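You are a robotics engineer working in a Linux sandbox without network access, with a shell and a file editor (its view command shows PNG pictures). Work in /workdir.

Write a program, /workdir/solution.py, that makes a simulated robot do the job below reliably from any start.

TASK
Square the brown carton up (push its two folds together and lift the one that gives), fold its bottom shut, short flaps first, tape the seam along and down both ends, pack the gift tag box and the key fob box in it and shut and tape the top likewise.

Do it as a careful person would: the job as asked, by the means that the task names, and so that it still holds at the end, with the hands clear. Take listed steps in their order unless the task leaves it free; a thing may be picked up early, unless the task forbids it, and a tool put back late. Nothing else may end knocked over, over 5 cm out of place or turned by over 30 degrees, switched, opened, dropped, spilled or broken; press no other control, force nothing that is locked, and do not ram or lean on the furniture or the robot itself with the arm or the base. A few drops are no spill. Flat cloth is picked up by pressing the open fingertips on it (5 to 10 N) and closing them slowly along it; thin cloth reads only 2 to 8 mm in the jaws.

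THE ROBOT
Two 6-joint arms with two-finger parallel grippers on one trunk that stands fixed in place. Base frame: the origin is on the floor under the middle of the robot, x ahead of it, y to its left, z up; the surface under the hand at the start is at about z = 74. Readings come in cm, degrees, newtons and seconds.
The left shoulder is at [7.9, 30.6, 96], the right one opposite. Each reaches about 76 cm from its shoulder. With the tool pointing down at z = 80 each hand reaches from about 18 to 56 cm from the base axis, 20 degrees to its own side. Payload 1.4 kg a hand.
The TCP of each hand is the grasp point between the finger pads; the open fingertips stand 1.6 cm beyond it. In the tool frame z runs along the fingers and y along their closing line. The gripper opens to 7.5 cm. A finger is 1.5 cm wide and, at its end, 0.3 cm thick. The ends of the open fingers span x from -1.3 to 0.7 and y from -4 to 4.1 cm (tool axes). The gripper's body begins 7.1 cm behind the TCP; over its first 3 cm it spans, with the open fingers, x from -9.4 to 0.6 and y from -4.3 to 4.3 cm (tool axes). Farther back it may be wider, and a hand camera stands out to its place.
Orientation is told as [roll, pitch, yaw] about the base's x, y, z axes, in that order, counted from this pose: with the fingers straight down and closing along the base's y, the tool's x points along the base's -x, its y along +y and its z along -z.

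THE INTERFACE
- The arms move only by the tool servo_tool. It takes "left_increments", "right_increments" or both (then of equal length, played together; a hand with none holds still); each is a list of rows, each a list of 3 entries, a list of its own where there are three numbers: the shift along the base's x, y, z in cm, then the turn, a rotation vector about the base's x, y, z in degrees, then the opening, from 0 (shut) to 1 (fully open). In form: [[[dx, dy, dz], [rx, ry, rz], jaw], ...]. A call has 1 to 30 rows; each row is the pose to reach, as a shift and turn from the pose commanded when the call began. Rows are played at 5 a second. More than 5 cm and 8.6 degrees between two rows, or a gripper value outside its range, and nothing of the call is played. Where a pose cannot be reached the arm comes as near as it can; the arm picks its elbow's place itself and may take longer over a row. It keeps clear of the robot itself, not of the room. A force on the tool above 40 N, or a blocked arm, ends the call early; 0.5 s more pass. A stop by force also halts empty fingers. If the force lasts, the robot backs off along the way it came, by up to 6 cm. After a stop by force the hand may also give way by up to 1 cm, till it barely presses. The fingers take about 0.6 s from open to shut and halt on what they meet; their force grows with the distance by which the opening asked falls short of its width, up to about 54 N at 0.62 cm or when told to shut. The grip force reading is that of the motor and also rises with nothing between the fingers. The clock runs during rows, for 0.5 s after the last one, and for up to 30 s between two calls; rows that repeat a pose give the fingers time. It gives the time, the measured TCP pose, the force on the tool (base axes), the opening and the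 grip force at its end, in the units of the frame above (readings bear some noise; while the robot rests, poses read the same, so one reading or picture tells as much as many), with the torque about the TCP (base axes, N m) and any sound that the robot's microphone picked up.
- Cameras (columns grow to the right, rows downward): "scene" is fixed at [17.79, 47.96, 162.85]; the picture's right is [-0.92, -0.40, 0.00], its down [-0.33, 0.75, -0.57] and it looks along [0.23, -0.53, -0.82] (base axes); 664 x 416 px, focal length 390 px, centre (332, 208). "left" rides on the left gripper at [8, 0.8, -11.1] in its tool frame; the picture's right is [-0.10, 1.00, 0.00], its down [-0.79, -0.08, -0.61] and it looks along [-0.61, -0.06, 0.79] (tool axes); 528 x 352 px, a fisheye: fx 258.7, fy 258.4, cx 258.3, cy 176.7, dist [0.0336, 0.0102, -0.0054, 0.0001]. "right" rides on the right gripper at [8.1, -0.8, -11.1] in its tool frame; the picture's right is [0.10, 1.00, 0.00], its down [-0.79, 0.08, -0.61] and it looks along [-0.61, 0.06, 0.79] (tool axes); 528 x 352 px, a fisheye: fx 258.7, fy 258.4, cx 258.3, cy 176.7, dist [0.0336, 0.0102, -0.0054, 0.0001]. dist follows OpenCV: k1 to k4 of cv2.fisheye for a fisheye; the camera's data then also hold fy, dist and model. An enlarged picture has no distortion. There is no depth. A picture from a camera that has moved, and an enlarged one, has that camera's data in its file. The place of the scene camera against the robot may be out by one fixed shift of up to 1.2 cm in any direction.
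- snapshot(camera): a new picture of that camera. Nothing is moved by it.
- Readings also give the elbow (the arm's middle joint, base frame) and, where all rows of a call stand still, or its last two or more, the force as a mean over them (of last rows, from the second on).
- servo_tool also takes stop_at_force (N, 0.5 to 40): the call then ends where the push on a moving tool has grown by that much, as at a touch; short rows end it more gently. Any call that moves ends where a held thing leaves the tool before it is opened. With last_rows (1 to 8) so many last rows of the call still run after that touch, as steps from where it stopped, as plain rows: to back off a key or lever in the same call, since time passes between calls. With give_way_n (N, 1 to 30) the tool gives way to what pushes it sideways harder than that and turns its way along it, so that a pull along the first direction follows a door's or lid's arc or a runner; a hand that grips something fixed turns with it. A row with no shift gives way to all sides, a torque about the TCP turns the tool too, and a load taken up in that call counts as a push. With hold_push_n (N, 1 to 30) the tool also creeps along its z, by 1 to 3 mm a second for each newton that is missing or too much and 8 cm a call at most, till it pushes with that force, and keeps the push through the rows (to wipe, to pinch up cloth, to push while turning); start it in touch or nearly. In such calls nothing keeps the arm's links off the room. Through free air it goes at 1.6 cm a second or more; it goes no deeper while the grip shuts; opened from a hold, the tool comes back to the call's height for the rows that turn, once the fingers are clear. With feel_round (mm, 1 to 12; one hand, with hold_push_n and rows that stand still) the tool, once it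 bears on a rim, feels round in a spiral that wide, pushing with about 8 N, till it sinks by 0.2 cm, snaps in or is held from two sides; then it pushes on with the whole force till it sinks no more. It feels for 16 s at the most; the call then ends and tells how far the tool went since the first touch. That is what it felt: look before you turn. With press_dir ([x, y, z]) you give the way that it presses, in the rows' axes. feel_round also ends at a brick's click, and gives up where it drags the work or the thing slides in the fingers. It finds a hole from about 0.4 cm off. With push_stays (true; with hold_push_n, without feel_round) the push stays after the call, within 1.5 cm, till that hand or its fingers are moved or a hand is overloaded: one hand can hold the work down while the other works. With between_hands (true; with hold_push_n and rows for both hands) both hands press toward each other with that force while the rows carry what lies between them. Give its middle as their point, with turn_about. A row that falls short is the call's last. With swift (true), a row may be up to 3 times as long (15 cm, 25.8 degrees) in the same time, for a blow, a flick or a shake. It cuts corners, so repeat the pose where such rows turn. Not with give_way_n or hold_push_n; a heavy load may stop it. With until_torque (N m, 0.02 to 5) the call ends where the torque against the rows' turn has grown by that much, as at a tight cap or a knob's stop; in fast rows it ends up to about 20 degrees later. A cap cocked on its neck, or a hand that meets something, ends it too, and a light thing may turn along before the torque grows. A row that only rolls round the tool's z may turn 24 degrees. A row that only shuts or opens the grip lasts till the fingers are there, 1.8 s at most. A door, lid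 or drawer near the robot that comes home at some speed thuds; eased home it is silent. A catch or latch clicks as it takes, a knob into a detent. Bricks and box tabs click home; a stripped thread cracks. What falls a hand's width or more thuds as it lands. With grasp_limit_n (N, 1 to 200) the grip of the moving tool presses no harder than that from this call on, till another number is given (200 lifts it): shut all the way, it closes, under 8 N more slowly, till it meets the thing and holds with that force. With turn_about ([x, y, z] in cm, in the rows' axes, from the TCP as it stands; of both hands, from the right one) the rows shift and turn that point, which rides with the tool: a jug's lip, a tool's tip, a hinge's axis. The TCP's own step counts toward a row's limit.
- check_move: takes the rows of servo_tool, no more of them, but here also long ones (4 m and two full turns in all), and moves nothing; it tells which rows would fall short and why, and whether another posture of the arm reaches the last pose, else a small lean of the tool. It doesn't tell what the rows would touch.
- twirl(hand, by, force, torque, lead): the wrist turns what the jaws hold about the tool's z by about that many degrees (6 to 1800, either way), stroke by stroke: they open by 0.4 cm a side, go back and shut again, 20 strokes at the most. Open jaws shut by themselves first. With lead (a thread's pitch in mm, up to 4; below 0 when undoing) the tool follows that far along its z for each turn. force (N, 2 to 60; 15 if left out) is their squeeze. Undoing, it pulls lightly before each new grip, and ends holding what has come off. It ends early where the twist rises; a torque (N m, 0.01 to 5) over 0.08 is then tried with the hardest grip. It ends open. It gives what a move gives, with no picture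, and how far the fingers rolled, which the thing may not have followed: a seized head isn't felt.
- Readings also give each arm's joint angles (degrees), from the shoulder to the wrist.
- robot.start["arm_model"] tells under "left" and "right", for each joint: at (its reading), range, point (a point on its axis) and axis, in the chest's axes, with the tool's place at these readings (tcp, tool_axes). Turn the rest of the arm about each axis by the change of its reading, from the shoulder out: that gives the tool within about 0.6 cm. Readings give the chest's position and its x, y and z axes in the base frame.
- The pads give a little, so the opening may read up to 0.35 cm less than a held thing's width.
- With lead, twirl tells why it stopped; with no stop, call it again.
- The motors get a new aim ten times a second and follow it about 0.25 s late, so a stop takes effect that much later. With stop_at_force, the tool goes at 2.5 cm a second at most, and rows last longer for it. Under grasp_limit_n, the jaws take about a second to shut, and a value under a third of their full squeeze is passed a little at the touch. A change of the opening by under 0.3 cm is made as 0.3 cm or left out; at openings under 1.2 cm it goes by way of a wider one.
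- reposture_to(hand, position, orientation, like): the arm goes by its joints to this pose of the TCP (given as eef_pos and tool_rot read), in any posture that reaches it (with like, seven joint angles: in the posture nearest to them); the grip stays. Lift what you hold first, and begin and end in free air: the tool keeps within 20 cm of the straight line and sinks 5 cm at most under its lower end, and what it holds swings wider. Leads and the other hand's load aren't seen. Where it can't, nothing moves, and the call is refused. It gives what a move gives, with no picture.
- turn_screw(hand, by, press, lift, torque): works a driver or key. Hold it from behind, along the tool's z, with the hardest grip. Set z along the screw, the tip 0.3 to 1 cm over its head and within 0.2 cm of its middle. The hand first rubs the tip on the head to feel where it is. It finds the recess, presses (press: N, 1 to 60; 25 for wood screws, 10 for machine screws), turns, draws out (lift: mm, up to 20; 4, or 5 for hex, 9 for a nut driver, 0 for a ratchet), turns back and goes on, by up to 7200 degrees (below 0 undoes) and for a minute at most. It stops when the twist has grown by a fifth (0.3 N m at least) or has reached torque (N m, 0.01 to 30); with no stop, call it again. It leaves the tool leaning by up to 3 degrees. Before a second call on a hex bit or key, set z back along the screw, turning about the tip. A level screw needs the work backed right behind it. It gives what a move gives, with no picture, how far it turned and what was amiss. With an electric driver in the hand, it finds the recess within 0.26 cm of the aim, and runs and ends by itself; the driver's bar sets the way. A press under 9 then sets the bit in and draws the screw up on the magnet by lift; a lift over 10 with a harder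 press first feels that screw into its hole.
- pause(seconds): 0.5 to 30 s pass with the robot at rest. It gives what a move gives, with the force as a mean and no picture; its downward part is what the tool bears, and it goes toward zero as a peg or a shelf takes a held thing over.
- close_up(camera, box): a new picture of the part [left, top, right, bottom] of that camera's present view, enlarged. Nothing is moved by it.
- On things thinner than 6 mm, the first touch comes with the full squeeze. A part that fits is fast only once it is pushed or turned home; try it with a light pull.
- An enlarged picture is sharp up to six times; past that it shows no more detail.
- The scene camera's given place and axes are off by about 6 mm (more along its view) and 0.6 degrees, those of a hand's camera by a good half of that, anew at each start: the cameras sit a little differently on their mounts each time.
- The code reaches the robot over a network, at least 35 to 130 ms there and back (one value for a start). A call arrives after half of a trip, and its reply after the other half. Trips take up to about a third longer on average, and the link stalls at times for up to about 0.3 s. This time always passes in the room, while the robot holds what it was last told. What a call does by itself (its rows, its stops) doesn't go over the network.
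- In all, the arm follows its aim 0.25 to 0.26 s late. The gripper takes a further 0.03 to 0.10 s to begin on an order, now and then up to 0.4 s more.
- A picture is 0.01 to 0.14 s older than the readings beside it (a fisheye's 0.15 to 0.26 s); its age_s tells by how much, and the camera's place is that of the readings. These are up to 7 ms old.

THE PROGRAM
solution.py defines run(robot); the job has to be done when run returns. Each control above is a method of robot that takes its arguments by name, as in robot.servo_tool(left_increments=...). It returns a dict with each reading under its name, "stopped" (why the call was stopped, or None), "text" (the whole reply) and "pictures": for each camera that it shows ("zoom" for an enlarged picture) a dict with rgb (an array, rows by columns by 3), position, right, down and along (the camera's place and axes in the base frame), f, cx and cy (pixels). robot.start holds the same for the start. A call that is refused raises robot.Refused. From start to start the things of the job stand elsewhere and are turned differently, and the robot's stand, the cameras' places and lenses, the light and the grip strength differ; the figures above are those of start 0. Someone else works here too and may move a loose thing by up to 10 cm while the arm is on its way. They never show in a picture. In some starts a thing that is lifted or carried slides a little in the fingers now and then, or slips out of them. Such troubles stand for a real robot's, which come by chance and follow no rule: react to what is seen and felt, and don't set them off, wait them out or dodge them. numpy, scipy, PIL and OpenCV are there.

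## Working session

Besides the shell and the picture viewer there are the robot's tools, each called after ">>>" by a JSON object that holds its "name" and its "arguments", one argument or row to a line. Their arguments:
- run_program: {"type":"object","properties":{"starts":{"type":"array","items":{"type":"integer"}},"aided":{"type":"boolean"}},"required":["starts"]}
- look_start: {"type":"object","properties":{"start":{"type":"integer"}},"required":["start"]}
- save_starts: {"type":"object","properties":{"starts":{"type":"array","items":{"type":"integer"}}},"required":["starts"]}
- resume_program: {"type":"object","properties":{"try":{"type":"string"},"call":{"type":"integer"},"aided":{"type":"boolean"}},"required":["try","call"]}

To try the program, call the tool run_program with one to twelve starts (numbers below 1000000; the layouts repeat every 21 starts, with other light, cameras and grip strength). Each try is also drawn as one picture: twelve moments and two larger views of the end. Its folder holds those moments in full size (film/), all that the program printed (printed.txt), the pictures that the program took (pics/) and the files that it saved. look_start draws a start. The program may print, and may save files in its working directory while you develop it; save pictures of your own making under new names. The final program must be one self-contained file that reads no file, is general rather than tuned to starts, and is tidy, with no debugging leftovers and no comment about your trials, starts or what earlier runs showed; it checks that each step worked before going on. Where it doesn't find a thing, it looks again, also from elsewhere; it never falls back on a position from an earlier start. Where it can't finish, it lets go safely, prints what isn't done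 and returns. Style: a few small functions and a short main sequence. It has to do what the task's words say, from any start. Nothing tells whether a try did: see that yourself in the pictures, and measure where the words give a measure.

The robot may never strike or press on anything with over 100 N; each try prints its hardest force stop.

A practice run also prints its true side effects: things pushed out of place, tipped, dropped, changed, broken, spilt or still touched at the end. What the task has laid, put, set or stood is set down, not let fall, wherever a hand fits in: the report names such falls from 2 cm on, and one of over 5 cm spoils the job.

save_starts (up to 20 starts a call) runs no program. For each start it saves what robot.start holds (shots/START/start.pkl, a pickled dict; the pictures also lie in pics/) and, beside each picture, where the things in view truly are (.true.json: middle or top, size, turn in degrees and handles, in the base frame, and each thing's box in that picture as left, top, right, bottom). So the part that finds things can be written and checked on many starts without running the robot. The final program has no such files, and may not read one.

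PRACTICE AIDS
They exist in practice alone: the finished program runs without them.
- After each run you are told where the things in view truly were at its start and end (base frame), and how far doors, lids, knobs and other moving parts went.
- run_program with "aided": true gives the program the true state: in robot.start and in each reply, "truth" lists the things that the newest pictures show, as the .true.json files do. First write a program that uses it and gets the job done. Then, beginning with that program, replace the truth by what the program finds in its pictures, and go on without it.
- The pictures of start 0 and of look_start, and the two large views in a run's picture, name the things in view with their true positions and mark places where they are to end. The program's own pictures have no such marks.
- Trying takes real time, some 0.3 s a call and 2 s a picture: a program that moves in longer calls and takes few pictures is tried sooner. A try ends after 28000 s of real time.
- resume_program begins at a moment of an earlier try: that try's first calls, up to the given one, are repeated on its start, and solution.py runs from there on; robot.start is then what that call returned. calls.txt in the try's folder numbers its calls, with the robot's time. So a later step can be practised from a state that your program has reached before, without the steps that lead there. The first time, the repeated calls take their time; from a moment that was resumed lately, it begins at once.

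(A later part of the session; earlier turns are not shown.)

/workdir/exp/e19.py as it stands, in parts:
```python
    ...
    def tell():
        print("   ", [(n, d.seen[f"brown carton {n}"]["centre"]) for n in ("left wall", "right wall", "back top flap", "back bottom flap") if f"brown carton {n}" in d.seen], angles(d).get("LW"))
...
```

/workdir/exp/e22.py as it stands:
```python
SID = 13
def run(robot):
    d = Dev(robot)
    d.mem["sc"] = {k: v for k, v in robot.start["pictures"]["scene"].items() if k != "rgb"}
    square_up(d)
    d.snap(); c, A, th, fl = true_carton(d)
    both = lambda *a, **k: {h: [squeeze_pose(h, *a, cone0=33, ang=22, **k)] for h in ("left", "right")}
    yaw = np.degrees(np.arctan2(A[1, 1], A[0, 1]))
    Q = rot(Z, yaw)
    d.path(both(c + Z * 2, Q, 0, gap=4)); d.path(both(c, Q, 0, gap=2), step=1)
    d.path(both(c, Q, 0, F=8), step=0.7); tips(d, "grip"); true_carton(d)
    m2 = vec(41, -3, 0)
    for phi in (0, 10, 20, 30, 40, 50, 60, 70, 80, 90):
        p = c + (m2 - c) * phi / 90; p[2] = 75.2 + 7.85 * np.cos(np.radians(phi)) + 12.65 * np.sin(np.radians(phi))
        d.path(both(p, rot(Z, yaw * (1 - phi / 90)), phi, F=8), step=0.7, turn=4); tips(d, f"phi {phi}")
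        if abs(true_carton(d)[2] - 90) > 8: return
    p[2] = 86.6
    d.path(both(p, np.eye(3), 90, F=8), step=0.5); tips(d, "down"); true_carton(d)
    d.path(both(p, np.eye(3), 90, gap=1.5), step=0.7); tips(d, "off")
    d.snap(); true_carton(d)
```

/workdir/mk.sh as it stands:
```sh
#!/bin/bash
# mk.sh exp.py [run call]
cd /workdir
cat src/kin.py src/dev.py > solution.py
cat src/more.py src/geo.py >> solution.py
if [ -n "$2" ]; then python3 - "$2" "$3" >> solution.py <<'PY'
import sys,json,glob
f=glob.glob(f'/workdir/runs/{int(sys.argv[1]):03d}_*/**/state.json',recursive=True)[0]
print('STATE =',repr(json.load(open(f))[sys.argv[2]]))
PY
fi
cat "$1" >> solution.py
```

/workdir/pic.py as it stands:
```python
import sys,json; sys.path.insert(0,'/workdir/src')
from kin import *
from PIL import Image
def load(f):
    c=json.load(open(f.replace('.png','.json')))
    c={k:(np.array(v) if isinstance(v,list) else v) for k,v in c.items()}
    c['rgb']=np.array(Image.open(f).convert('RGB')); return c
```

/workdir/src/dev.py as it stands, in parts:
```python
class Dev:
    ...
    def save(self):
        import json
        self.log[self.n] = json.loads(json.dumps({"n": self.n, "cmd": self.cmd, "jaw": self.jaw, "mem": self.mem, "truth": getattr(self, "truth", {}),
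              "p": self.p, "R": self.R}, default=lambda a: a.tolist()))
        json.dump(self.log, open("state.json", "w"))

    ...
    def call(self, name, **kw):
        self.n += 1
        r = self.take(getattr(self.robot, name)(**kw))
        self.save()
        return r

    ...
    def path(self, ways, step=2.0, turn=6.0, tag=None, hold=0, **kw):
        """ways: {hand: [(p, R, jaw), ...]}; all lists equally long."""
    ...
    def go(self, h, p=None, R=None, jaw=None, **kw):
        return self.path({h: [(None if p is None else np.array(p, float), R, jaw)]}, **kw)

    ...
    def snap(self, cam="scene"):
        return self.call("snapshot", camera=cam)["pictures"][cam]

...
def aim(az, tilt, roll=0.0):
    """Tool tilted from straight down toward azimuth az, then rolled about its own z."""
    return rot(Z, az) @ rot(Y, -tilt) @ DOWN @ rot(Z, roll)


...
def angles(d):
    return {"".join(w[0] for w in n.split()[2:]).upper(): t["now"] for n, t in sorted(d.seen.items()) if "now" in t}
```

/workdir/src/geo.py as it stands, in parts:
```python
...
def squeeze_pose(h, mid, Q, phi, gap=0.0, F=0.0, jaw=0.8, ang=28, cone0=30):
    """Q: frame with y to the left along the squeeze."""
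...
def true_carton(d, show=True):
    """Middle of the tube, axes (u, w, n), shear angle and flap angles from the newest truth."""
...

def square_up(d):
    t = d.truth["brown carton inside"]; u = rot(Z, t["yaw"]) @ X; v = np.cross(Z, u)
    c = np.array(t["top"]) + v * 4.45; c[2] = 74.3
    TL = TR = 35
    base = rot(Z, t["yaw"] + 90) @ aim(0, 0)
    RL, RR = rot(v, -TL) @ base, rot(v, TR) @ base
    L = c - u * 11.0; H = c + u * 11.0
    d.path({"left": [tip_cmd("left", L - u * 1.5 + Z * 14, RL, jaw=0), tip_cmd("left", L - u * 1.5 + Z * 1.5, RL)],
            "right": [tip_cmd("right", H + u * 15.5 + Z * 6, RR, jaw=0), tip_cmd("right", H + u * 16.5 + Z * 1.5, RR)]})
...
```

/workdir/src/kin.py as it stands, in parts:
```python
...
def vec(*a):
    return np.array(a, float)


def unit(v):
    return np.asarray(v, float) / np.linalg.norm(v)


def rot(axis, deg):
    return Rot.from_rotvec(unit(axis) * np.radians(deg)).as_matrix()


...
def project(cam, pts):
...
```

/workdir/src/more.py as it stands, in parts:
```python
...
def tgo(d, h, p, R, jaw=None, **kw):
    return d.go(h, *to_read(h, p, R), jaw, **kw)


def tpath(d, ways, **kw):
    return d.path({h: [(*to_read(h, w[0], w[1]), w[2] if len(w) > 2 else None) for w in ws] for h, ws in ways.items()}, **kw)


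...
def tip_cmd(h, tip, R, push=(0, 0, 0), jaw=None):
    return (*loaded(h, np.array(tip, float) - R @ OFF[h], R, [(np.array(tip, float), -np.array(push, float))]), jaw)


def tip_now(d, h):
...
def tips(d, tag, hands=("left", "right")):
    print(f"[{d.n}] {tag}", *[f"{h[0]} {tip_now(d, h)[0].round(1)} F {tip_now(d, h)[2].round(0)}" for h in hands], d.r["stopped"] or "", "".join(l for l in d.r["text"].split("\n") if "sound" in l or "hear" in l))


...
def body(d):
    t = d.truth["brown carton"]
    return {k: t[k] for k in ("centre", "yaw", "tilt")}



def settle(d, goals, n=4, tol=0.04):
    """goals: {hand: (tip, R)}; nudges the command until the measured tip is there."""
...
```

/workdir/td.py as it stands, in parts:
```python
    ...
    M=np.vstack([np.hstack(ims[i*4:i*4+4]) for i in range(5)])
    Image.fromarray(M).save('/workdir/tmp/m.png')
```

>>> {"name": "run_program", "arguments": {
  "starts": [13],
  "aided": true
}}

```text
start 13: the program ran to its end; ended at 28 s after 17 calls; force stops 0; side effects: none; picture: runs/038_start13/film.png
truly, at the start (base frame, cm): brown carton middle [45.3, -11.9, 74.2], turned -90.0 degrees; gift tag box middle [62.5, 8.4, 77.7], turned -69.0 degrees; brown carton inside top [40.9, -11.9, 81.8], turned -90.0 degrees; key fob box middle [48.1, 21.5, 77.0], turned -135.0 degrees; brown carton back bottom flap middle [36.4, -26.9, 75.1], turned to 0.0 degrees (shut 90.0, open 0.0); brown carton back wall middle [45.3, -26.9, 75.1], turned to 178.0 degrees (shut 90.0, open 0.0); brown carton back top flap middle [54.2, -27.0, 75.1], turned to 0.0 degrees (shut 90.0, open 0.0); blue tape gun middle [59.5, -46.9, 76.9], turned -22.0 degrees
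truly, at the end (base frame, cm): brown carton middle [45.2, -14.3, 74.2], turned -90.0 degrees; gift tag box middle [62.5, 8.4, 77.7], turned -69.0 degrees; brown carton inside top [40.7, -14.3, 81.8], turned -90.0 degrees; key fob box middle [48.1, 21.5, 77.0], turned -135.0 degrees; brown carton back wall middle [45.2, -29.3, 75.1], turned to 178.0 degrees (shut 90.0, open 0.0); brown carton left wall middle [45.1, -10.8, 74.8], turned to 2.0 degrees (shut 90.0, open 0.0); brown carton back bottom flap middle [36.4, -29.3, 75.1], turned to 0.0 degrees (shut 90.0, open 0.0); brown carton left bottom flap middle [36.6, -10.8, 74.8], turned to 0.0 degrees (shut 90.0, open 0.0); brown carton front bottom flap middle [36.3, -14.3, 74.2], turned to 0.0 degrees (shut 90.0, open 0.0); brown carton back top flap middle [54.1, -29.2, 75.1], turned to 0.0 degrees (shut 90.0, open 0.0); brown carton left top flap middle [53.6, -10.7, 74.8], turned to 0.0 degrees (shut 90.0, open 0.0); brown carton front top flap middle [54.0, -14.2, 74.2], turned to 0.0 degrees (shut 90.0, open 0.0); blue tape gun middle [59.4, -46.8, 76.9], turned -21.0 degrees; leaflet middle [86.3, -10.6, 87.3], turned -100.0 degrees
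truly, parts that move: brown carton back bottom flap turns from 90 (shut) to 0 (open) degrees: 0 at the start, 0 to 0 on the way, 0 at the end; brown carton back wall turns from 90 (shut) to 0 (open) degrees: 178 at the start, 178 to 178 on the way, 178 at the end; brown carton back top flap turns from 90 (shut) to 0 (open) degrees: 0 at the start, 0 to 0 on the way, 0 at the end; brown carton left wall turns from 90 (shut) to 0 (open) degrees: 2 at the start, 2 to 2 on the way, 2 at the end; brown carton left top flap turns from 90 (shut) to 0 (open) degrees: 0 at the start, 0 to 0 on the way, 0 at the end; brown carton left bottom flap turns from 90 (shut) to 0 (open) degrees: 0 at the start, 0 to 0 on the way, 0 at the end; brown carton front top flap turns from 90 (shut) to 0 (open) degrees: 0 at the start, 0 to 0 on the way, 0 at the end; brown carton front bottom flap turns from 90 (shut) to 0 (open) degrees: 0 at the start, 0 to 0 on the way, 0 at the end
[3] table l [45.   1.  73.5] F [ 0. -0.  3.] r [ 45.  -39.   75.1] F [-1. -0.  7.]  
[9] in l [45.5 -0.6 73.6] F [-0.  4.  4.] r [ 45.6 -37.8  75. ] F [-1. -0.  2.]  
[10] arc l [45.3 -2.6 74.3] F [0. 1. 0.] r [ 44.9 -35.   75.6] F [-0.  0. -1.]  
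2.0
[11] arc l [45.3 -4.2 75.3] F [0. 1. 0.] r [ 44.8 -33.6  77.4] F [-0. -0. -1.]  
2.0
[12] arc l [44.9 -6.9 77.2] F [ 0.  0. -0.] r [ 44.5 -30.9  78.7] F [ 0. -0.  0.]  
2.0
[13] arc l [44.5 -8.2 78.2] F [-0.  0. -1.] r [ 44.3 -29.6  79.3] F [ 0. -1.  0.]  
2.0
[14] arc l [44.2 -9.4 79.4] F [-0.  0. -0.] r [ 44.  -28.4  79.9] F [-0. -0.  0.]  
2.0
[15] arc l [ 43.7 -10.8  80.4] F [ 0. -1. -1.] r [ 43.9 -27.1  80.3] F [ 0.  0. -0.]  
2.0
[16] arc l [ 43.3 -11.7  81.5] F [ 0. -0. -1.] r [ 43.8 -26.1  81.2] F [ 0. -1.  0.]  
2.0
[17] arc l [ 42.7 -12.7  82.7] F [ 0.  0. -0.] r [ 43.5 -24.9  81.8] F [ 0. -0. -0.]  
2.0
```

```bash
cd /workdir; for r in 013 014 015 016; do echo "== $r"; awk '/^def run/{f=1} f' runs/${r}_start6/solution.py | head -24; done; head -12 runs/014_start6/printed.txt runs/013_start6/printed.txt
```

```text
== 013
def run(robot):
    d = Dev(robot)
    G = gun_axes(-X, 45)
    def pic():
        c = d.snap("left")
        r = gun_now(d)[0]
        px = project(c, r + vec(2, 0, 1)) + vec(-8, 5)
        d.zoom("left", [px[0] - 70, px[1] - 50, px[0] + 70, px[1] + 50])
    d.go("right", *gun_cmd(d, [59, -22, 76.5], G, [0, 0, -13]), hold=5, step=1); gun_show(d, "13N")
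    for x in (57, 54):
        d.go("right", *gun_cmd(d, [x, -22, 76.5], G, [0, 0, -13]), hold=1, step=0.5); gun_show(d, f"x{x}")
    pic()
    d.go("right", *gun_cmd(d, [54, -22, 80], G), hold=1, step=1); gun_show(d, "up")
    d.rel("left", [-3, 6, 5])
    RL = aim(-55, 45)
    tgo(d, "left", tcp_for([41, 2, 78], RL), RL, 1)
    d.go("right", *gun_cmd(d, [55, -8.3, 79], G), hold=1); gun_show(d, "above")
    d.go("right", *gun_cmd(d, [55, -8.3, 76.2], G), hold=1, step=1); gun_show(d, "on")
    d.go("right", *gun_cmd(d, [55, -8.3, 76.2], G, [0, 0, -7]), hold=3, step=1); gun_show(d, "7N")
    for x in (53, 51, 48, 45):
        d.go("right", *gun_cmd(d, [x, -8.3, 76.2], G, [0, 0, -7]), hold=1, step=0.5); gun_show(d, f"x{x}")
        if x in (51, 45): pic()
== 014
def run(robot):
    d = Dev(robot)
    sc = robot.start["pictures"]["scene"]
    d.mem["sc"] = {k: v for k, v in sc.items() if k != "rgb"}
    C = d.truth["brown carton"]
    c = np.array(C["centre"]); u = rot(Z, C["yaw"]) @ X   # to the right
    R = aim(0, 15)
    m = c + u * 7.5; m[2] = 75.5
    d.path({"right": [tip_cmd("right", m + Z * 12, R, jaw=1), tip_cmd("right", m + Z * 1.5, R)]})
    d.path({"right": [tip_cmd("right", m, R), tip_cmd("right", m, R, [0, 0, -8])]}, step=0.5); tips(d, "press", ["right"])
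    m2 = vec(40, -10, 75.5)
    d.path({"right": [tip_cmd("right", m2, R, [0, 0, -8])]}, step=1); tips(d, "dragged", ["right"])
    d.path({"right": [tip_cmd("right", m2, R), tip_cmd("right", m2 + Z * 6, R)]}, step=1)
    d.snap(); print(body(d), d.seen.keys())
    t = d.seen["brown carton inside"]; u = rot(Z, t["yaw"]) @ X
    c = np.array(t["top"]) + np.cross(Z, u) * 4.45; c[2] = 74.3
    d.mem["c"], d.mem["u"] = c, u
    RL, RR = aim(-50, 35), aim(40, 35)
    L = c - u * 11.0; H = c + u * 11.0
    d.path({"left": [tip_cmd("left", L - u * 1.5 + Z * 12, RL, jaw=0), tip_cmd("left", L - u * 1.5 + Z * 1.5, RL)],
            "right": [tip_cmd("right", H + u * 17 + Z * 6, RR, jaw=0), tip_cmd("right", H + u * 17 + Z * 1.5, RR)]})
    d.path({"left": [tip_cmd("left", L - u * 1.5, RL), tip_cmd("left", L - u * 1.5, RL, [0, 0, -4])],
            "right": [tip_cmd("right", H + u * 17, RR), tip_cmd("right", H + u * 17, RR, [0, 0, -4])]}, step=0.5); tips(d, "table")
    zr = tip_now(d, "right")[0][2] + 0.3
== 015
def run(robot):
    d = Dev(robot)
    d.snap()
    t = d.truth["brown carton inside"]; u = rot(Z, t["yaw"]) @ X
    c = np.array(t["top"]) + np.cross(Z, u) * 4.45; c[2] = 74.3
    d.mem["c"], d.mem["u"] = c, u
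    best = {}
    for h, az, p in (("left", -90, c - u * 12), ("right", 85, c + u * 27)):
        for roll in (-90, 90):
            R = aim(az, 52, roll)
            print(h, roll, ik(h, tcp_for(p, R), R), R[:, 0])
    RL, RR = aim(-90, 52, -90), aim(85, 52, 90)
    if RL[0, 0] > 0: RL, RR = aim(-90, 52, 90), aim(85, 52, -90)
    d.mem["RL"], d.mem["RR"] = RL, RR
    L = c - u * 11.0; H = c + u * 11.0
    d.path({"left": [tip_cmd("left", L - u * 1.5 + Z * 14, RL, jaw=0), tip_cmd("left", L - u * 1.5 + Z * 1.5, RL)],
            "right": [tip_cmd("right", H + u * 17 + Z * 12, RR, jaw=0), tip_cmd("right", H + u * 17 + Z * 1.5, RR)]})
    d.path({"left": [tip_cmd("left", L - u * 1.5, RL), tip_cmd("left", L - u * 1.5, RL, [0, 0, -4])],
            "right": [tip_cmd("right", H + u * 17, RR), tip_cmd("right", H + u * 17, RR, [0, 0, -4])]}, step=0.5); tips(d, "table")
    zl, zr = tip_now(d, "left")[0][2], tip_now(d, "right")[0][2]
    L[2], H[2] = zl + 0.15, zr + 0.6
    d.mem["L"], d.mem["H"] = L, H
    d.path({"left": [tip_cmd("left", L - u * 1.5 + Z * .3, RL), tip_cmd("left", L - u * 1.5, RL)], "right": [tip_cmd("right", H + u * 17 + Z * .3, RR), tip_cmd("right", H + u * 17, RR)]}, step=0.5); tips(d, "off")
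    d.path({"left": [tip_cmd("left", L - u * 0.3, RL)], "right": [tip_cmd("right", H + u * 15.3, RR)]}, step=0.5); tips(d, f"in")
== 016
def run(robot):
    d = Dev(robot)
    B = d.truth["key fob box"]
    b = np.array(B["centre"]) + Z * 1.0
    R = rot(Y, -20) @ aim(-90, 0)
    print(ik("left", b, R), ik("left", b + vec(8, 4, 0), R))
    R = tool_axes(aim(-10, 22)[:, 2], y=X)
    if margin("left", b, R) < 0: R = R @ rot(Z, 180)
    print(ik("left", b, R))
    tpath(d, {"left": [(b + Z * 10, R, 1), (b, R, 1)]})
    d.go("left", jaw=0, hold=4, grasp_limit_n=12)
    tpath(d, {"left": [(b + Z * 2, R), (b + vec(7, 5, 2), R), (b + vec(7, 5, 0.2), R)]})
    d.go("left", jaw=1, hold=4, grasp_limit_n=200)
    tpath(d, {"left": [(b + vec(5, 5, 10), R)]})
    d.snap(); d.tell("fob")
    t = d.truth["brown carton inside"]; u = rot(Z, t["yaw"]) @ X
    c = np.array(t["top"]) + np.cross(Z, u) * 4.45; c[2] = 74.3
    d.mem["c"], d.mem["u"] = c, u
    RL, RR = aim(-90, 52, -90), aim(85, 52, 90)
    d.mem["RL"], d.mem["RR"] = RL, RR
    L = c - u * 11.0; H = c + u * 11.0
    d.path({"left": [tip_cmd("left", L - u * 1.5 + Z * 14, RL, jaw=0), tip_cmd("left", L - u * 1.5 + Z * 1.5, RL)],
            "right": [tip_cmd("right", H + u * 17 + Z * 12, RR, jaw=0), tip_cmd("right", H + u * 17 + Z * 1.5, RR)]})
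    d.path({"left": [tip_cmd("left", L - u * 1.5, RL), tip_cmd("left", L - u * 1.5, RL, [0, 0, -4])],
==> runs/014_start6/printed.txt <==
[2] press r [ 50.9 -18.7  75.4] F [0. 0. 7.]  
[3] dragged r [ 41.7 -10.6  75.4] F [ 3. -1.  5.]  
{'centre': [43.4, -4.6, 74.2], 'yaw': -93.0, 'tilt': 0} dict_keys(['brown carton', 'gift tag box', 'brown carton inside', 'key fob box', 'brown carton front bottom flap', 'brown carton back wall', 'brown carton left bottom flap', 'brown carton left wall', 'brown carton back bottom flap', 'brown carton front top flap', 'brown carton left top flap', 'brown carton back top flap', 'blue tape gun'])
[7] table l [43.9  8.1 74.2] F [-1.  0.  5.] r [ 41.8 -32.5  74.3] F [-1. -0.  4.]  
[8] off l [43.9  8.1 74.2] F [-1.  1.  5.] r [ 41.9 -32.5  74.7] F [-0. -0.  1.]  
[9] in 16 l [43.9  8.1 74.2] F [-1.  1.  5.] r [ 41.8 -31.5  74.5] F [-0.  0. -0.]  
[10] in 15 l [43.9  8.1 74.2] F [-1.  1.  5.] r [ 41.9 -30.6  74.5] F [ 0.  0. -1.]  
[11] in 14.3 l [43.9  8.1 74.2] F [-1.  1.  5.] r [ 42.  -30.1  74.4] F [ 0.  0. -1.]  
[12] push l [43.9  8.1 74.2] F [-1.  1.  5.] r [ 41.6 -29.1  74.6] F [-1. -5.  1.]  
{'BBF': 0.0, 'BTF': 0.0, 'BW': 178.0, 'FBF': 0.1, 'FTF': 0.1, 'LBF': 0.0, 'LTF': -0.2, 'LW': 2.0, 'RBF': -0.0, 'RTF': -0.0, 'RW': 2.0}
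      C inside {'top': [39.0, -3.0, 81.8], 'yaw': -94.0}
[16] arc 4 l [43.9  8.1 74.2] F [-1.  0.  5.] r [ 41.4 -29.1  75.5] F [-0. -4.  0.]  

==> runs/013_start6/printed.txt <==
[32] 13N roller [ 58.3 -22.2  75.8] alpha 46.5 axis [-0.01 -1.    0.01] Fext [-0.1 -0.2 12.6] 2.18  
[33] x57 roller [ 56.9 -22.4  75.7] alpha 45.9 axis [-0.01 -1.    0.01] Fext [ 2.3  1.1 10.1] 2.2  
[34] x54 roller [ 53.9 -22.8  75.6] alpha 45.9 axis [-0.02 -1.    0.02] Fext [ 1.6  0.5 10.8] 2.2  
[37] up roller [ 53.7 -22.1  79.6] alpha 45.8 axis [-0.01 -1.   -0.  ] Fext [-0.  -0.  -0.3] 2.18  
[40] above roller [54.5 -8.3 78.8] alpha 45.7 axis [ 0. -1. -0.] Fext [-1.1 -0.6  0.9] 2.18  
[41] on roller [55.  -8.2 76.5] alpha 44.9 axis [-0. -1. -0.] Fext [-1.9 -1.2  2. ] 2.18  
[42] 7N roller [54.9 -8.3 76.1] alpha 45.4 axis [-0. -1.  0.] Fext [0.2 0.1 6.5] 2.18  
[43] x53 roller [53.2 -8.4 76.1] alpha 45.0 axis [ 0.   -1.    0.01] Fext [1.7 1.1 5. ] 2.18  
[44] x51 roller [51.3 -8.5 76.1] alpha 44.9 axis [-0.   -1.    0.01] Fext [2.3 1.5 4.5] 2.18  
[47] x48 roller [48.2 -8.6 76. ] alpha 45.0 axis [-0.01 -1.    0.  ] Fext [1.6 1.  5.4] 2.18  
[48] x45 roller [45.3 -8.5 76. ] alpha 44.8 axis [-0.   -1.    0.01] Fext [4.3 2.9 2.4] 2.18  
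```

```bash
cd /workdir; cat >> src/geo.py <<'EOF'


def drag(d, goal):
    C = d.truth["brown carton"]
    c = np.array(C["centre"]); u = rot(Z, C["yaw"]) @ X
    R = aim(0, 5)
    m = c + u * 7.5; m[2] = 75.3
    d.path({"right": [tip_cmd("right", m + Z * 12, R, jaw=1), tip_cmd("right", m + Z * 1.5, R)]})
    d.path({"right": [tip_cmd("right", m, R), tip_cmd("right", m, R, [0, 0, -6])]}, step=0.5)
    m2 = m + vec(*goal, c[2]) - c
    d.path({"right": [tip_cmd("right", m2, R, unit(m2 - m) * 2.5 - Z * 6)]}, step=1); tips(d, "dragged", ["right"])
    m2 = tip_now(d, "right")[0]
    d.path({"right": [tip_cmd("right", m2, R), tip_cmd("right", m2 + Z * 6, R), tip_cmd("right", m2 + Z * 8 - Y * 15, R)]}, step=1)
    d.snap(); print(body(d))
EOF
sed -i 's/^    square_up(d)/    drag(d, (44, -6)); square_up(d)/' exp/e22.py; ./mk.sh exp/e22.py
```

```text
(no output)
```

>>> {"name": "run_program", "arguments": {
  "starts": [13],
  "aided": true
}}

```text
start 13: the program crashed; ended at 60 s after 24 calls; force stops 0; side effects: none; picture: runs/039_start13/film.png
truly, at the start (base frame, cm): brown carton middle [45.3, -11.9, 74.2], turned -90.0 degrees; gift tag box middle [62.5, 8.4, 77.7], turned -69.0 degrees; brown carton inside top [40.9, -11.9, 81.8], turned -90.0 degrees; key fob box middle [48.1, 21.5, 77.0], turned -135.0 degrees; brown carton back bottom flap middle [36.4, -26.9, 75.1], turned to 0.0 degrees (shut 90.0, open 0.0); brown carton back wall middle [45.3, -26.9, 75.1], turned to 178.0 degrees (shut 90.0, open 0.0); brown carton back top flap middle [54.2, -27.0, 75.1], turned to 0.0 degrees (shut 90.0, open 0.0); blue tape gun middle [59.5, -46.9, 76.9], turned -22.0 degrees
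truly, at the end (base frame, cm): brown carton middle [43.7, -7.8, 74.2], turned -94.0 degrees; gift tag box middle [63.0, 8.8, 77.7], turned -71.0 degrees; brown carton inside top [39.2, -7.6, 81.8], turned -94.0 degrees; key fob box middle [48.1, 24.6, 77.0], turned -133.0 degrees; brown carton left wall middle [44.2, 0.9, 81.5], turned to 71.1 degrees (shut 90.0, open 0.0); brown carton right wall middle [42.8, -21.4, 81.4], turned to 71.1 degrees (shut 90.0, open 0.0); brown carton left bottom flap middle [35.8, 1.4, 81.5], turned to 0.0 degrees (shut 90.0, open 0.0); brown carton left top flap middle [52.7, 0.3, 81.5], turned to 1.3 degrees (shut 90.0, open 0.0); brown carton back wall middle [43.4, -12.7, 88.7], turned to 108.9 degrees (shut 90.0, open 0.0); brown carton right bottom flap middle [34.3, -20.9, 81.4], turned to -0.0 degrees (shut 90.0, open 0.0); brown carton back top flap middle [52.2, -13.2, 88.8], turned to -1.1 degrees (shut 90.0, open 0.0); brown carton back bottom flap middle [34.5, -12.1, 88.7], turned to 0.0 degrees (shut 90.0, open 0.0); brown carton front bottom flap middle [34.8, -7.3, 74.2], turned to 0.8 degrees (shut 90.0, open 0.0); brown carton front top flap middle [52.6, -8.4, 74.2], turned to 0.1 degrees (shut 90.0, open 0.0); blue tape gun middle [59.5, -46.9, 76.9], turned -22.0 degrees; yellow t-shirt middle [85.4, 22.3, 76.2], its own corners (two of the hem, then the upper outer ends) [[80.3, 20.0, 74.3], [85.8, 22.9, 74.2], [88.6, 16.1, 74.1], [81.0, 33.8, 74.1]], the middle of its top edge [89.9, 25.8, 74.2], 22% lying open
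truly, parts that move: brown carton back bottom flap turns from 90 (shut) to 0 (open) degrees: 0 at the start, 0 to 0 on the way, 0 at the end; brown carton back wall turns from 90 (shut) to 0 (open) degrees: 178 at the start, 45 to 178 on the way, 108.9 at the end; brown carton back top flap turns from 90 (shut) to 0 (open) degrees: 0 at the start, -1.1 to 0 on the way, -1.1 at the end; brown carton left wall turns from 90 (shut) to 0 (open) degrees: 2 at the start, 2 to 135 on the way, 71.1 at the end; brown carton front bottom flap turns from 90 (shut) to 0 (open) degrees: 0 at the start, 0 to 0.8 on the way, 0.8 at the end; brown carton front top flap turns from 90 (shut) to 0 (open) degrees: 0 at the start, 0 to 0.1 on the way, 0.1 at the end; brown carton left bottom flap turns from 90 (shut) to 0 (open) degrees: 0 at the start, 0 to 0 on the way, 0 at the end; brown carton left top flap turns from 90 (shut) to 0 (open) degrees: 0 at the start, 0 to 3.8 on the way, 1.3 at the end
[3] dragged r [ 43.8 -13.3  75.3] F [ 1. -2.  5.]  
{'centre': [44.2, -6.6, 74.2], 'yaw': -91.0, 'tilt': 0}
[7] table l [44.1  6.3 73.5] F [ 0. -0.  3.] r [ 43.9 -34.3  74.1] F [ 0. -0.  4.]  
[13] in l [44.6  4.6 73.6] F [-0.  3.  4.] r [ 43.8 -32.3  74.6] F [-0. -1. -0.]  
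[14] arc l [44.6  4.5 73.7] F [0. 6. 2.] r [ 43.8 -32.2  74.6] F [-0. -6. -1.]  
2.0
[15] arc l [44.6  4.4 73.7] F [0. 9. 1.] r [ 43.7 -32.   75.3] F [-0. -8. -2.]  
2.0
[16] arc l [44.5  4.2 73.8] F [ 0. 14.  1.] r [ 43.5 -31.8  75.7] F [ -0. -13.  -1.]  
2.0
[17] arc l [44.5  4.1 73.8] F [ 1. 17.  0.] r [ 43.6 -31.7  75.8] F [ -0. -16.  -0.]  
2.0
[18] arc l [44.6  3.9 73.9] F [ 1. 19. -0.] r [ 43.6 -31.6  75.9] F [ -0. -19.   0.]  
6.2
[20] arc l [44.7  5.  73.6] F [-0.  4.  1.] r [ 44.2 -17.3  89.4] F [ 0. -2.  1.]  
88.8
[21] arc l [45.3  4.4 74.6] F [0. 1. 2.] r [43.8 -8.8 86.1] F [-1. -4.  8.]  
135.0
[22] arc l [45.4  4.4 74.6] F [0. 1. 2.] r [ 43.4 -22.1  88.9] F [-1. -0.  3.]  
78.4
   [24] carton [ 43.5 -10.3  81.5] u [-0.06 -1.    0.  ] w [ 1.   -0.06  0.  ] th 71.1 {} res 0.07 10
Traceback (most recent call last):
  File "solution.py", line 562, in run
    d.path(both(c + Z * 2, Q, 0, gap=4)); d.path(both(c, Q, 0, gap=2), step=1)
           ~~~~^^^^^^^^^^^^^^^^^^^^^^^^
  File "solution.py", line 559, in <lambda>
    both = lambda *a, **k: {h: [squeeze_pose(h, *a, cone0=33, ang=22, **k)] for h in ("left", "right")}
                                ~~~~~~~~~~~~^^^^^^^^^^^^^^^^^^^^^^^^^^^^^^
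  File "solution.py", line 478, in squeeze_pose
    return (*loaded(h, tip - R @ vec(-0.6, 0, 1.6), R, [(tip, y * F)]), jaw)
             ~~~~~~^^^^^^^^^^^^^^^^^^^^^^^^^^^^^^^^^^^^^^^^^^^^^^^^^^^
  File "solution.py", line 340, in loaded
    assert np.all(qc > LIMITS[:, 0]) and np.all(qc < LIMITS[:, 1]), ("limit", qc)
           ^^^^^^^^^^^^^^^^^^^^^^^^^^^^^^^^^^^^^^^^^^^^^^^^^^^^^^^
AssertionError: ('limit', array([ -20.56,   31.56,  132.78,   10.21,  -76.93, -144.66]))
```

```bash
cd /workdir; cat > exp/e23.py <<'EOF'
SID = 13
def run(robot):
    d = Dev(robot)
    d.snap()
    u = rot(Z, -94) @ X; v = np.cross(Z, u); base = rot(Z, -1) @ aim(0, 0)
    H = vec(43.8, -17.3, 74.6)
    def at(*ts):
        d.path({"right": [tip_cmd("right", H + 14.3 * (u * np.cos(np.radians(t)) + Z * np.sin(np.radians(t))), rot(v, 10) @ base) for t in ts]}, step=0.7, turn=4); print(d.n, ts[-1], angles(d).get("LW"))
    for wait in (10, 30, 30):
        d.call("pause", seconds=wait); print(angles(d).get("LW"))
        at(120, 110, 100, 90, 80, 70, 62)
        d.call("pause", seconds=10); print("rest", angles(d).get("LW"))
        if angles(d).get("LW") > 86: break
        at(70, 80, 90, 100, 110, 120, 130)
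EOF
./mk.sh exp/e23.py 39 21
```

```text
(no output)
```

>>> {"name": "resume_program", "arguments": {
  "try": "runs/039_start13",
  "call": 21,
  "aided": true
}}

```text
start 13: the program ran to its end; ended at 192 s after 13 calls; force stops 0; side effects: carton right is still touched; carton back is still touched; carton left is still touched; carton left top is still touched; order fobs is still touched; picture: runs/040_start13/film.png
truly, at the start (base frame, cm): brown carton middle [45.3, -11.9, 74.2], turned -90.0 degrees; gift tag box middle [62.5, 8.4, 77.7], turned -69.0 degrees; brown carton inside top [40.9, -11.9, 81.8], turned -90.0 degrees; key fob box middle [48.1, 21.5, 77.0], turned -135.0 degrees; brown carton back bottom flap middle [36.4, -26.9, 75.1], turned to 0.0 degrees (shut 90.0, open 0.0); brown carton back wall middle [45.3, -26.9, 75.1], turned to 178.0 degrees (shut 90.0, open 0.0); brown carton back top flap middle [54.2, -27.0, 75.1], turned to 0.0 degrees (shut 90.0, open 0.0); blue tape gun middle [59.5, -46.9, 76.9], turned -22.0 degrees
truly, at the end (base frame, cm): brown carton middle [43.1, -8.4, 74.6], turned -95.0 degrees; gift tag box middle [63.0, 8.8, 77.7], turned -71.0 degrees; brown carton inside top [38.6, -8.3, 82.2], turned -95.0 degrees; key fob box middle [48.4, 22.1, 77.0], turned -130.0 degrees; brown carton left wall middle [44.5, 7.6, 80.7], turned to 133.1 degrees (shut 90.0, open 0.0); brown carton left top flap middle [52.9, 6.7, 80.9], turned to 3.9 degrees (shut 90.0, open 0.0); brown carton right wall middle [42.5, -14.5, 80.2], turned to 133.1 degrees (shut 90.0, open 0.0); brown carton left bottom flap middle [36.0, 8.4, 80.7], turned to -0.0 degrees (shut 90.0, open 0.0); brown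 carton back wall middle [43.9, 1.4, 86.3], turned to 46.9 degrees (shut 90.0, open 0.0); brown carton right top flap middle [51.0, -15.3, 80.2], turned to 0.0 degrees (shut 90.0, open 0.0); brown carton right bottom flap middle [34.0, -13.8, 80.1], turned to 0.0 degrees (shut 90.0, open 0.0); brown carton back top flap middle [52.8, 0.6, 86.4], turned to -1.2 degrees (shut 90.0, open 0.0); brown carton back bottom flap middle [35.1, 2.2, 86.2], turned to 0.0 degrees (shut 90.0, open 0.0); brown carton front top flap middle [51.9, -9.2, 74.6], turned to 0.0 degrees (shut 90.0, open 0.0); brown carton front bottom flap middle [34.2, -7.6, 74.6], turned to 0.7 degrees (shut 90.0, open 0.0); leaflet middle [86.3, -10.6, 87.3], turned -100.0 degrees
truly, parts that move: brown carton back bottom flap turns from 90 (shut) to 0 (open) degrees: 0 at the start, 0 to 0 on the way, 0 at the end; brown carton back wall turns from 90 (shut) to 0 (open) degrees: 178 at the start, 45 to 178 on the way, 46.9 at the end; brown carton back top flap turns from 90 (shut) to 0 (open) degrees: 0 at the start, -1.4 to 0 on the way, -1.2 at the end; brown carton left wall turns from 90 (shut) to 0 (open) degrees: 2 at the start, 2 to 135 on the way, 133.1 at the end; brown carton front bottom flap turns from 90 (shut) to 0 (open) degrees: 0 at the start, 0 to 0.8 on the way, 0.7 at the end; brown carton front top flap turns from 90 (shut) to 0 (open) degrees: 0 at the start, 0 to 0 on the way, 0 at the end; brown carton left bottom flap turns from 90 (shut) to 0 (open) degrees: 0 at the start, 0 to 0 on the way, -0 at the end; brown carton left top flap turns from 90 (shut) to 0 (open) degrees: 0 at the start, 0 to 4.3 on the way, 3.9 at the end
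135.0
24 62 70.2
rest 69.5
26 130 134.5
134.7
28 62 70.4
rest 70.1
30 130 133.7
134.1
32 62 69.5
rest 69.1
34 130 133.1
```

```bash
cd /workdir; cat td.py; cat > tmp/t2.py <<'EOF'
import sys; sys.path.insert(0,'/workdir')
from pic import *
def top(cam,s=2.4):
    xs=np.arange(100,15,-1/s); ys=np.arange(55,-90,-1/s)
    P=np.stack([*np.meshgrid(xs,ys,indexing='ij'),np.full((len(xs),len(ys)),74.)],-1)
    px=project(cam,P).astype('f4')
    im=cv2.remap(cam['rgb'],px[...,0],px[...,1],cv2.INTER_LINEAR)
    for x in (35,70): cv2.line(im,(0,int((100-x)*s)),(im.shape[1],int((100-x)*s)),(0,255,255),1)
    for y in (30,0,-70): cv2.line(im,(int((55-y)*s),0),(int((55-y)*s),im.shape[0]),(0,255,255),1)
    return im
ims=[]
for k in range(20):
    im=top(load(f'/workdir/shots/{k}/pics/000_scene.png')); cv2.putText(im,str(k),(3,15),0,.5,(255,255,0),1); ims.append(im)
Image.fromarray(np.vstack([np.hstack(ims[i:i+4]) for i in range(0,20,4)])).save('/workdir/tmp/m.png')
EOF
python3 tmp/t2.py
```

```text
import sys; sys.path.insert(0,'/workdir/src')
from kin import *
import pickle
from PIL import Image
def topdown(cam,z=74,res=3,xr=(0,110),yr=(-85,60)):
    xs=np.arange(xr[1],xr[0],-1/res); ys=np.arange(yr[1],yr[0],-1/res)
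    P=np.stack([*np.meshgrid(xs,ys,indexing='ij'),np.full((len(xs),len(ys)),z)],-1)
    px=project(cam,P).astype(np.float32)
    im=cv2.remap(cam['rgb'],px[...,0]-.5,px[...,1]-.5,cv2.INTER_LINEAR)
    f=lambda x,y:(int((yr[1]-y)*res),int((xr[1]-x)*res))
    return im,f
if __name__=='__main__':
    ims=[]
    for s in range(20):
        d=pickle.load(open(f'/workdir/shots/{s}/start.pkl','rb'))
        im,f=topdown(d['pictures']['scene'],res=2.6)
        im=im.copy()
        for y in (30,-30):
            cv2.circle(im,f(6,y),3,(255,0,0),-1); cv2.circle(im,f(6,y),int(48*2.6),(255,0,0),1)
        for x in (20,40,60,80): cv2.line(im,f(x,60),f(x,-85),(0,255,255),1)
        cv2.line(im,f(0,0),f(110,0),(0,255,255),1)
        cv2.putText(im,str(s),(2,18),0,0.6,(255,255,0),2)
        ims.append(im)
    M=np.vstack([np.hstack(ims[i*4:i*4+4]) for i in range(5)])
    Image.fromarray(M).save('/workdir/tmp/m.png')
```

View /workdir/tmp/m.png

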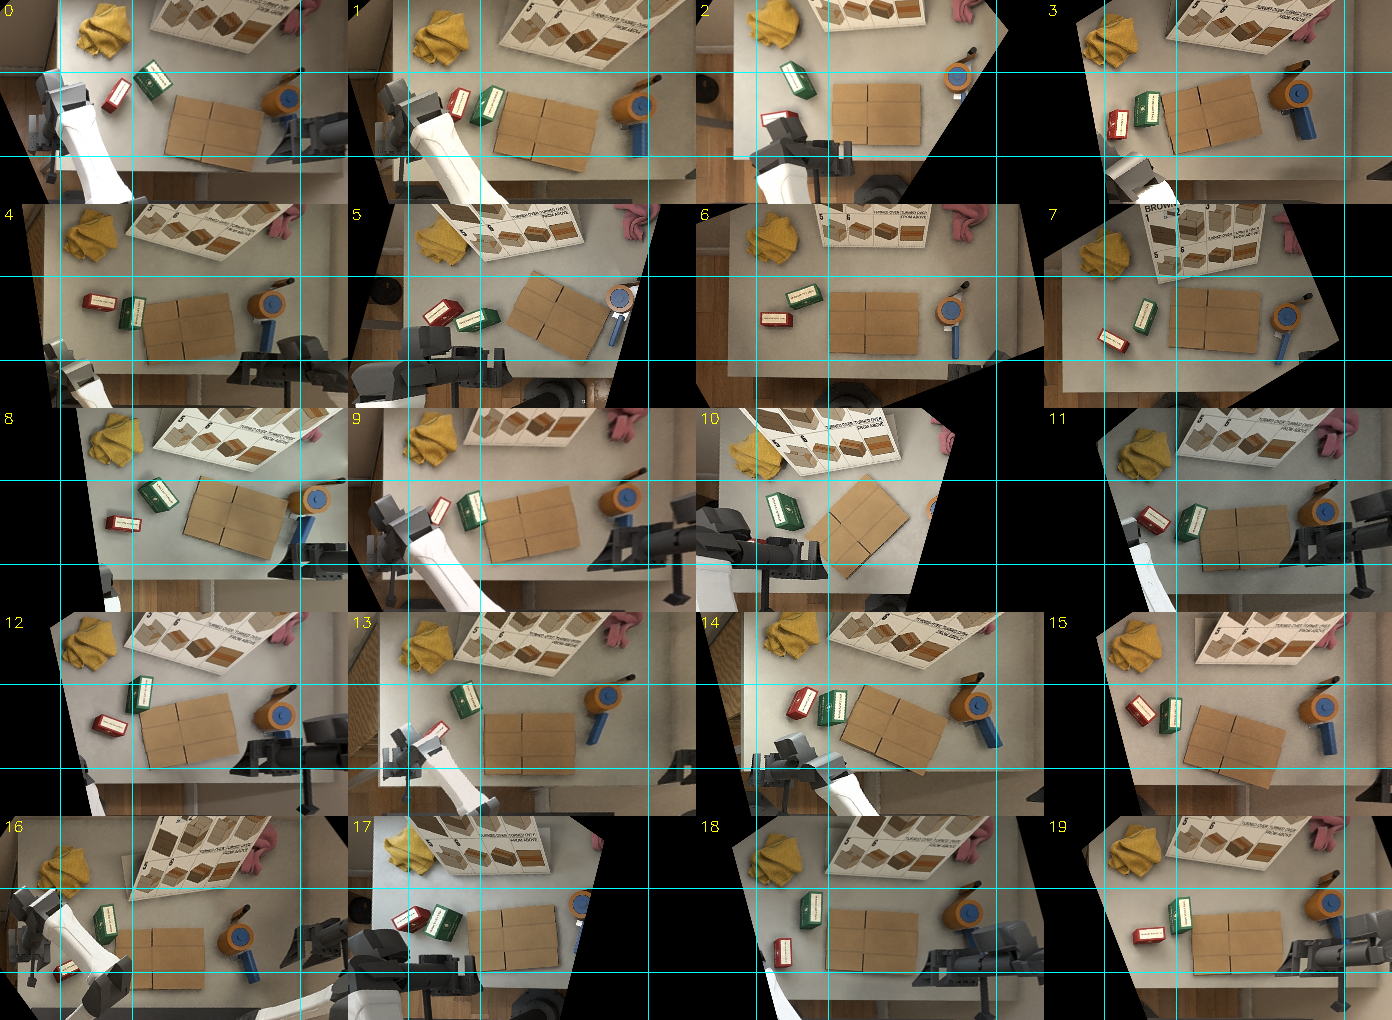

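```bash
cd /workdir
cat >> src/geo.py <<'EOF'


def shift_box(d, name, az, tilt, goal, az2, h="left"):
    b = np.array(d.truth[name]["centre"]) + Z * 1.0
    g = vec(*goal, b[2])
    R, R2 = aim(az, tilt), aim(az2, tilt)
    tpath(d, {h: [(b + Z * 10, R, 1), (b, R, 1)]})
    d.go(h, jaw=0, hold=4, grasp_limit_n=12)
    tpath(d, {h: [(b + Z * 1.5, R), (g + Z * 1.5, R2), (g + Z * .1, R2)]})
    d.go(h, jaw=1, hold=4, grasp_limit_n=200)
    tpath(d, {h: [(g + Z * 8 - X * 3, R2)]})
EOF
cat > exp/e22.py <<'EOF'
SID = 13
def run(robot):
    d = Dev(robot)
    d.mem["sc"] = {k: v for k, v in robot.start["pictures"]["scene"].items() if k != "rgb"}
    shift_box(d, "key fob box", -45, 35, (63, 30), 0)
    shift_box(d, "gift tag box", 21, 45, (65, 19), 0)
    tgo(d, "left", vec(42, 22, 92), aim(0, 10))
    drag(d, (43, 0)); d.tell("box"); square_up(d)
    d.snap(); c, A, th, fl = true_carton(d)
    both = lambda *a, **k: {h: [squeeze_pose(h, *a, cone0=33, ang=24, **k)] for h in ("left", "right")}
    yaw = np.degrees(np.arctan2(A[1, 1], A[0, 1]))
    Q = rot(Z, yaw)
    d.path(both(c + Z * 2, Q, 0, gap=4)); d.path(both(c, Q, 0, gap=2), step=1)
    d.path(both(c, Q, 0, F=8), step=0.7); tips(d, "grip"); true_carton(d)
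    m2 = vec(41, -1, 0)
    for phi in (0, 10, 20, 30, 40, 50, 60, 70, 80, 90):
        p = c + (m2 - c) * phi / 90; p[2] = 75.2 + 7.85 * np.cos(np.radians(phi)) + 12.65 * np.sin(np.radians(phi))
        d.path(both(p, rot(Z, yaw * (1 - phi / 90)), phi, F=8), step=0.7, turn=4); tips(d, f"phi {phi}")
        if abs(true_carton(d)[2] - 90) > 10: return
    p[2] = 86.6
    d.path(both(p, np.eye(3), 90, F=8), step=0.5); tips(d, "down"); true_carton(d)
    d.path(both(p, np.eye(3), 90, gap=1.5), step=0.7); tips(d, "off")
    d.snap(); true_carton(d)
EOF
./mk.sh exp/e22.py
```

```text
(no output)
```

>>> {"name": "run_program", "arguments": {
  "starts": [13],
  "aided": true
}}

```text
start 13: the program ran to its end; ended at 69 s after 32 calls; force stops 0; side effects: carton is still touched; carton right is still touched; picture: runs/041_start13/film.png
truly, at the start (base frame, cm): brown carton middle [45.3, -11.9, 74.2], turned -90.0 degrees; gift tag box middle [62.5, 8.4, 77.7], turned -69.0 degrees; brown carton inside top [40.9, -11.9, 81.8], turned -90.0 degrees; key fob box middle [48.1, 21.5, 77.0], turned -135.0 degrees; brown carton back bottom flap middle [36.4, -26.9, 75.1], turned to 0.0 degrees (shut 90.0, open 0.0); brown carton back wall middle [45.3, -26.9, 75.1], turned to 178.0 degrees (shut 90.0, open 0.0); brown carton back top flap middle [54.2, -27.0, 75.1], turned to 0.0 degrees (shut 90.0, open 0.0); blue tape gun middle [59.5, -46.9, 76.9], turned -22.0 degrees
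truly, at the end (base frame, cm): brown carton middle [43.4, -0.9, 74.6], turned -94.0 degrees; gift tag box middle [64.8, 18.5, 77.7], turned -91.0 degrees; brown carton inside top [39.0, -0.3, 82.3], turned -94.0 degrees; key fob box middle [62.7, 29.5, 77.0], turned -91.0 degrees; brown carton left wall middle [43.6, 2.6, 75.1], turned to 2.0 degrees (shut 90.0, open 0.0); brown carton right wall middle [42.2, -19.3, 75.5], turned to 2.0 degrees (shut 90.0, open 0.0); brown carton right bottom flap middle [33.7, -18.8, 75.5], turned to -0.0 degrees (shut 90.0, open 0.0); brown carton back wall middle [42.4, -15.8, 76.1], turned to 178.0 degrees (shut 90.0, open 0.0); brown carton left bottom flap middle [35.2, 3.2, 75.1], turned to 0.0 degrees (shut 90.0, open 0.0); brown carton left top flap middle [52.1, 2.1, 75.1], turned to 0.0 degrees (shut 90.0, open 0.0); brown carton back bottom flap middle [33.6, -15.2, 76.1], turned to 0.0 degrees (shut 90.0, open 0.0); brown carton front bottom flap middle [34.5, -0.3, 74.6], turned to 0.1 degrees (shut 90.0, open 0.0); brown carton front top flap middle [52.3, -1.5, 74.6], turned to 0.0 degrees (shut 90.0, open 0.0); brown carton back top flap middle [51.3, -16.4, 76.1], turned to 0.0 degrees (shut 90.0, open 0.0); blue tape gun middle [59.5, -46.9, 76.9], turned -22.0 degrees; yellow t-shirt middle [85.4, 22.3, 76.2], its own corners (two of the hem, then the upper outer ends) [[80.3, 20.0, 74.3], [85.8, 22.9, 74.2], [88.6, 16.1, 74.1], [81.0, 33.8, 74.1]], the middle of its top edge [89.9, 25.8, 74.2], 22% lying open
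truly, parts that move: brown carton back bottom flap turns from 90 (shut) to 0 (open) degrees: 0 at the start, 0 to 0 on the way, 0 at the end; brown carton back wall turns from 90 (shut) to 0 (open) degrees: 178 at the start, 178 to 178 on the way, 178 at the end; brown carton back top flap turns from 90 (shut) to 0 (open) degrees: 0 at the start, 0 to 0 on the way, 0 at the end; brown carton left wall turns from 90 (shut) to 0 (open) degrees: 2 at the start, 2 to 2 on the way, 2 at the end; brown carton left top flap turns from 90 (shut) to 0 (open) degrees: 0 at the start, 0 to 0 on the way, 0 at the end; brown carton left bottom flap turns from 90 (shut) to 0 (open) degrees: 0 at the start, 0 to 0 on the way, 0 at the end; brown carton front top flap turns from 90 (shut) to 0 (open) degrees: 0 at the start, 0 to 0 on the way, 0 at the end; brown carton front bottom flap turns from 90 (shut) to 0 (open) degrees: 0 at the start, 0 to 0.1 on the way, 0.1 at the end
[14] dragged r [42.7 -7.4 75.3] F [ 1. -2.  5.]  
{'centre': [43.2, -1.3, 74.2], 'yaw': -93.0, 'tilt': 0}
      gift tag box {'centre': [64.8, 18.5, 77.7], 'yaw': -91.0, 'tilt': 0, 'foot_top_z': [74.0, 81.5]}
      key fob box {'centre': [62.7, 29.5, 77.0], 'yaw': -91.0, 'tilt': 0, 'foot_top_z': [74.0, 80.0]}
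[18] table l [43.5 11.5 73.5] F [ 0. -0.  3.] r [ 41.8 -29.   74. ] F [ 0. -0.  4.]  
[24] in l [43.9  9.9 73.6] F [0. 4. 5.] r [ 41.6 -26.9  74.4] F [-0. -1. -0.]  
[25] arc l [43.8  9.8 73.6] F [1. 5. 1.] r [ 41.5 -26.6  74.4] F [-0. -5. -1.]  
2.0
[26] arc l [43.8  9.7 73.7] F [1. 9. 1.] r [ 41.4 -26.5  75.5] F [-1. -8. -1.]  
2.0
[27] arc l [43.8  9.6 73.8] F [ 1. 14.  1.] r [ 41.3 -26.3  75.7] F [ -1. -14.  -0.]  
2.0
[28] arc l [43.8  9.5 73.8] F [ 1. 17.  0.] r [ 41.3 -26.2  75.7] F [ -1. -16.  -1.]  
2.0
[29] arc l [43.7  9.4 73.8] F [ 1. 20.  0.] r [ 41.4 -26.1  75.9] F [ -1. -19.   1.]  
2.0
[30] arc l [43.7  9.3 73.8] F [ 2. 23. -0.] r [ 41.4 -26.   75.9] F [ -1. -22.   0.]  
2.0
[31] arc l [43.8  9.2 73.8] F [ 2. 25. -1.] r [ 41.5 -25.9  75.9] F [ -1. -25.   1.]  
2.0
[32] arc l [43.8  9.1 73.9] F [ 2. 28. -1.] r [ 41.5 -25.8  75.8] F [ -1. -27.   0.]  
2.0
```

```bash
cd /workdir; cat > exp/e24.py <<'EOF'
SID = 13
def run(robot):
    d = Dev(robot)
    d.snap()
    zl, zr = tip_now(d, "left")[0][2], tip_now(d, "right")[0][2]
    for HL, HR in [(0, .3), (0, .4), (0, .5), (0, .6), (0, .7), (0, .8), (0, .9), (.1, .55), (.2, .55), (.3, .55), (.3, .8), (0, .55)]:
        t = d.truth["brown carton inside"]; u = rot(Z, t["yaw"]) @ X; v = np.cross(Z, u)
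        c = np.array(t["top"]) + v * 4.45
        base = rot(Z, t["yaw"] + 90) @ aim(0, 0)
        RL, RR = rot(v, -35) @ base, rot(v, 35) @ base
        L = c - u * 11.0; H = c + u * 11.0
        L[2], H[2] = zl + HL, zr + HR
        d.path({"left": [tip_cmd("left", L - u * 1.5 + Z * .4, RL)], "right": [tip_cmd("right", H + u * 16.5 + Z * .4, RR)]}, step=0.5)
        off = settle(d, {"left": (L - u * 1.2 + Z * 0.03, RL), "right": (H + u * 16, RR)}, tol=.03)
        d.path({"left": [tip_cmd("left", L + u * 0.4 + off["left"], RL, -Z * (HL == 0))], "right": [tip_cmd("right", H + u * 14.2 + off["right"], RR)]}, step=0.3)
        L, H = tip_now(d, "left")[0], tip_now(d, "right")[0] - u * 15
        def at(t, F):
            a = np.radians(t)
            p = H + u * (15 * np.cos(a)) + Z * 15 * np.sin(a)
            n = unit(p - L)
            d.path({"left": [tip_cmd("left", L, RL, n * F - Z * 2 * (HL == 0))], "right": [tip_cmd("right", p, RR, -n * F)]}, step=0.7, turn=4)
            return angles(d).get("LW")
        a0 = at(0, 7); z0 = tip_now(d, "left")[0][2] - zl, tip_now(d, "right")[0][2] - zr
        for F in range(10, 33, 2):
            a = at(5, F)
            if a > 3.5 or d.r["stopped"]: break
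        print(f"[{d.n}] HL {HL} HR {HR} start {a0} z {L[2]-zl:.2f} {H[2]-zr:.2f} loaded {z0[0]:.2f} {z0[1]:.2f} F {F} -> {a}", tip_now(d, "right")[2].round(1), d.r["left_force"], d.r["right_force"], d.r["stopped"] or "")
        at(5, 8); at(0, 4); at(0, 0)
EOF
./mk.sh exp/e24.py 41 18
```

```text
(no output)
```

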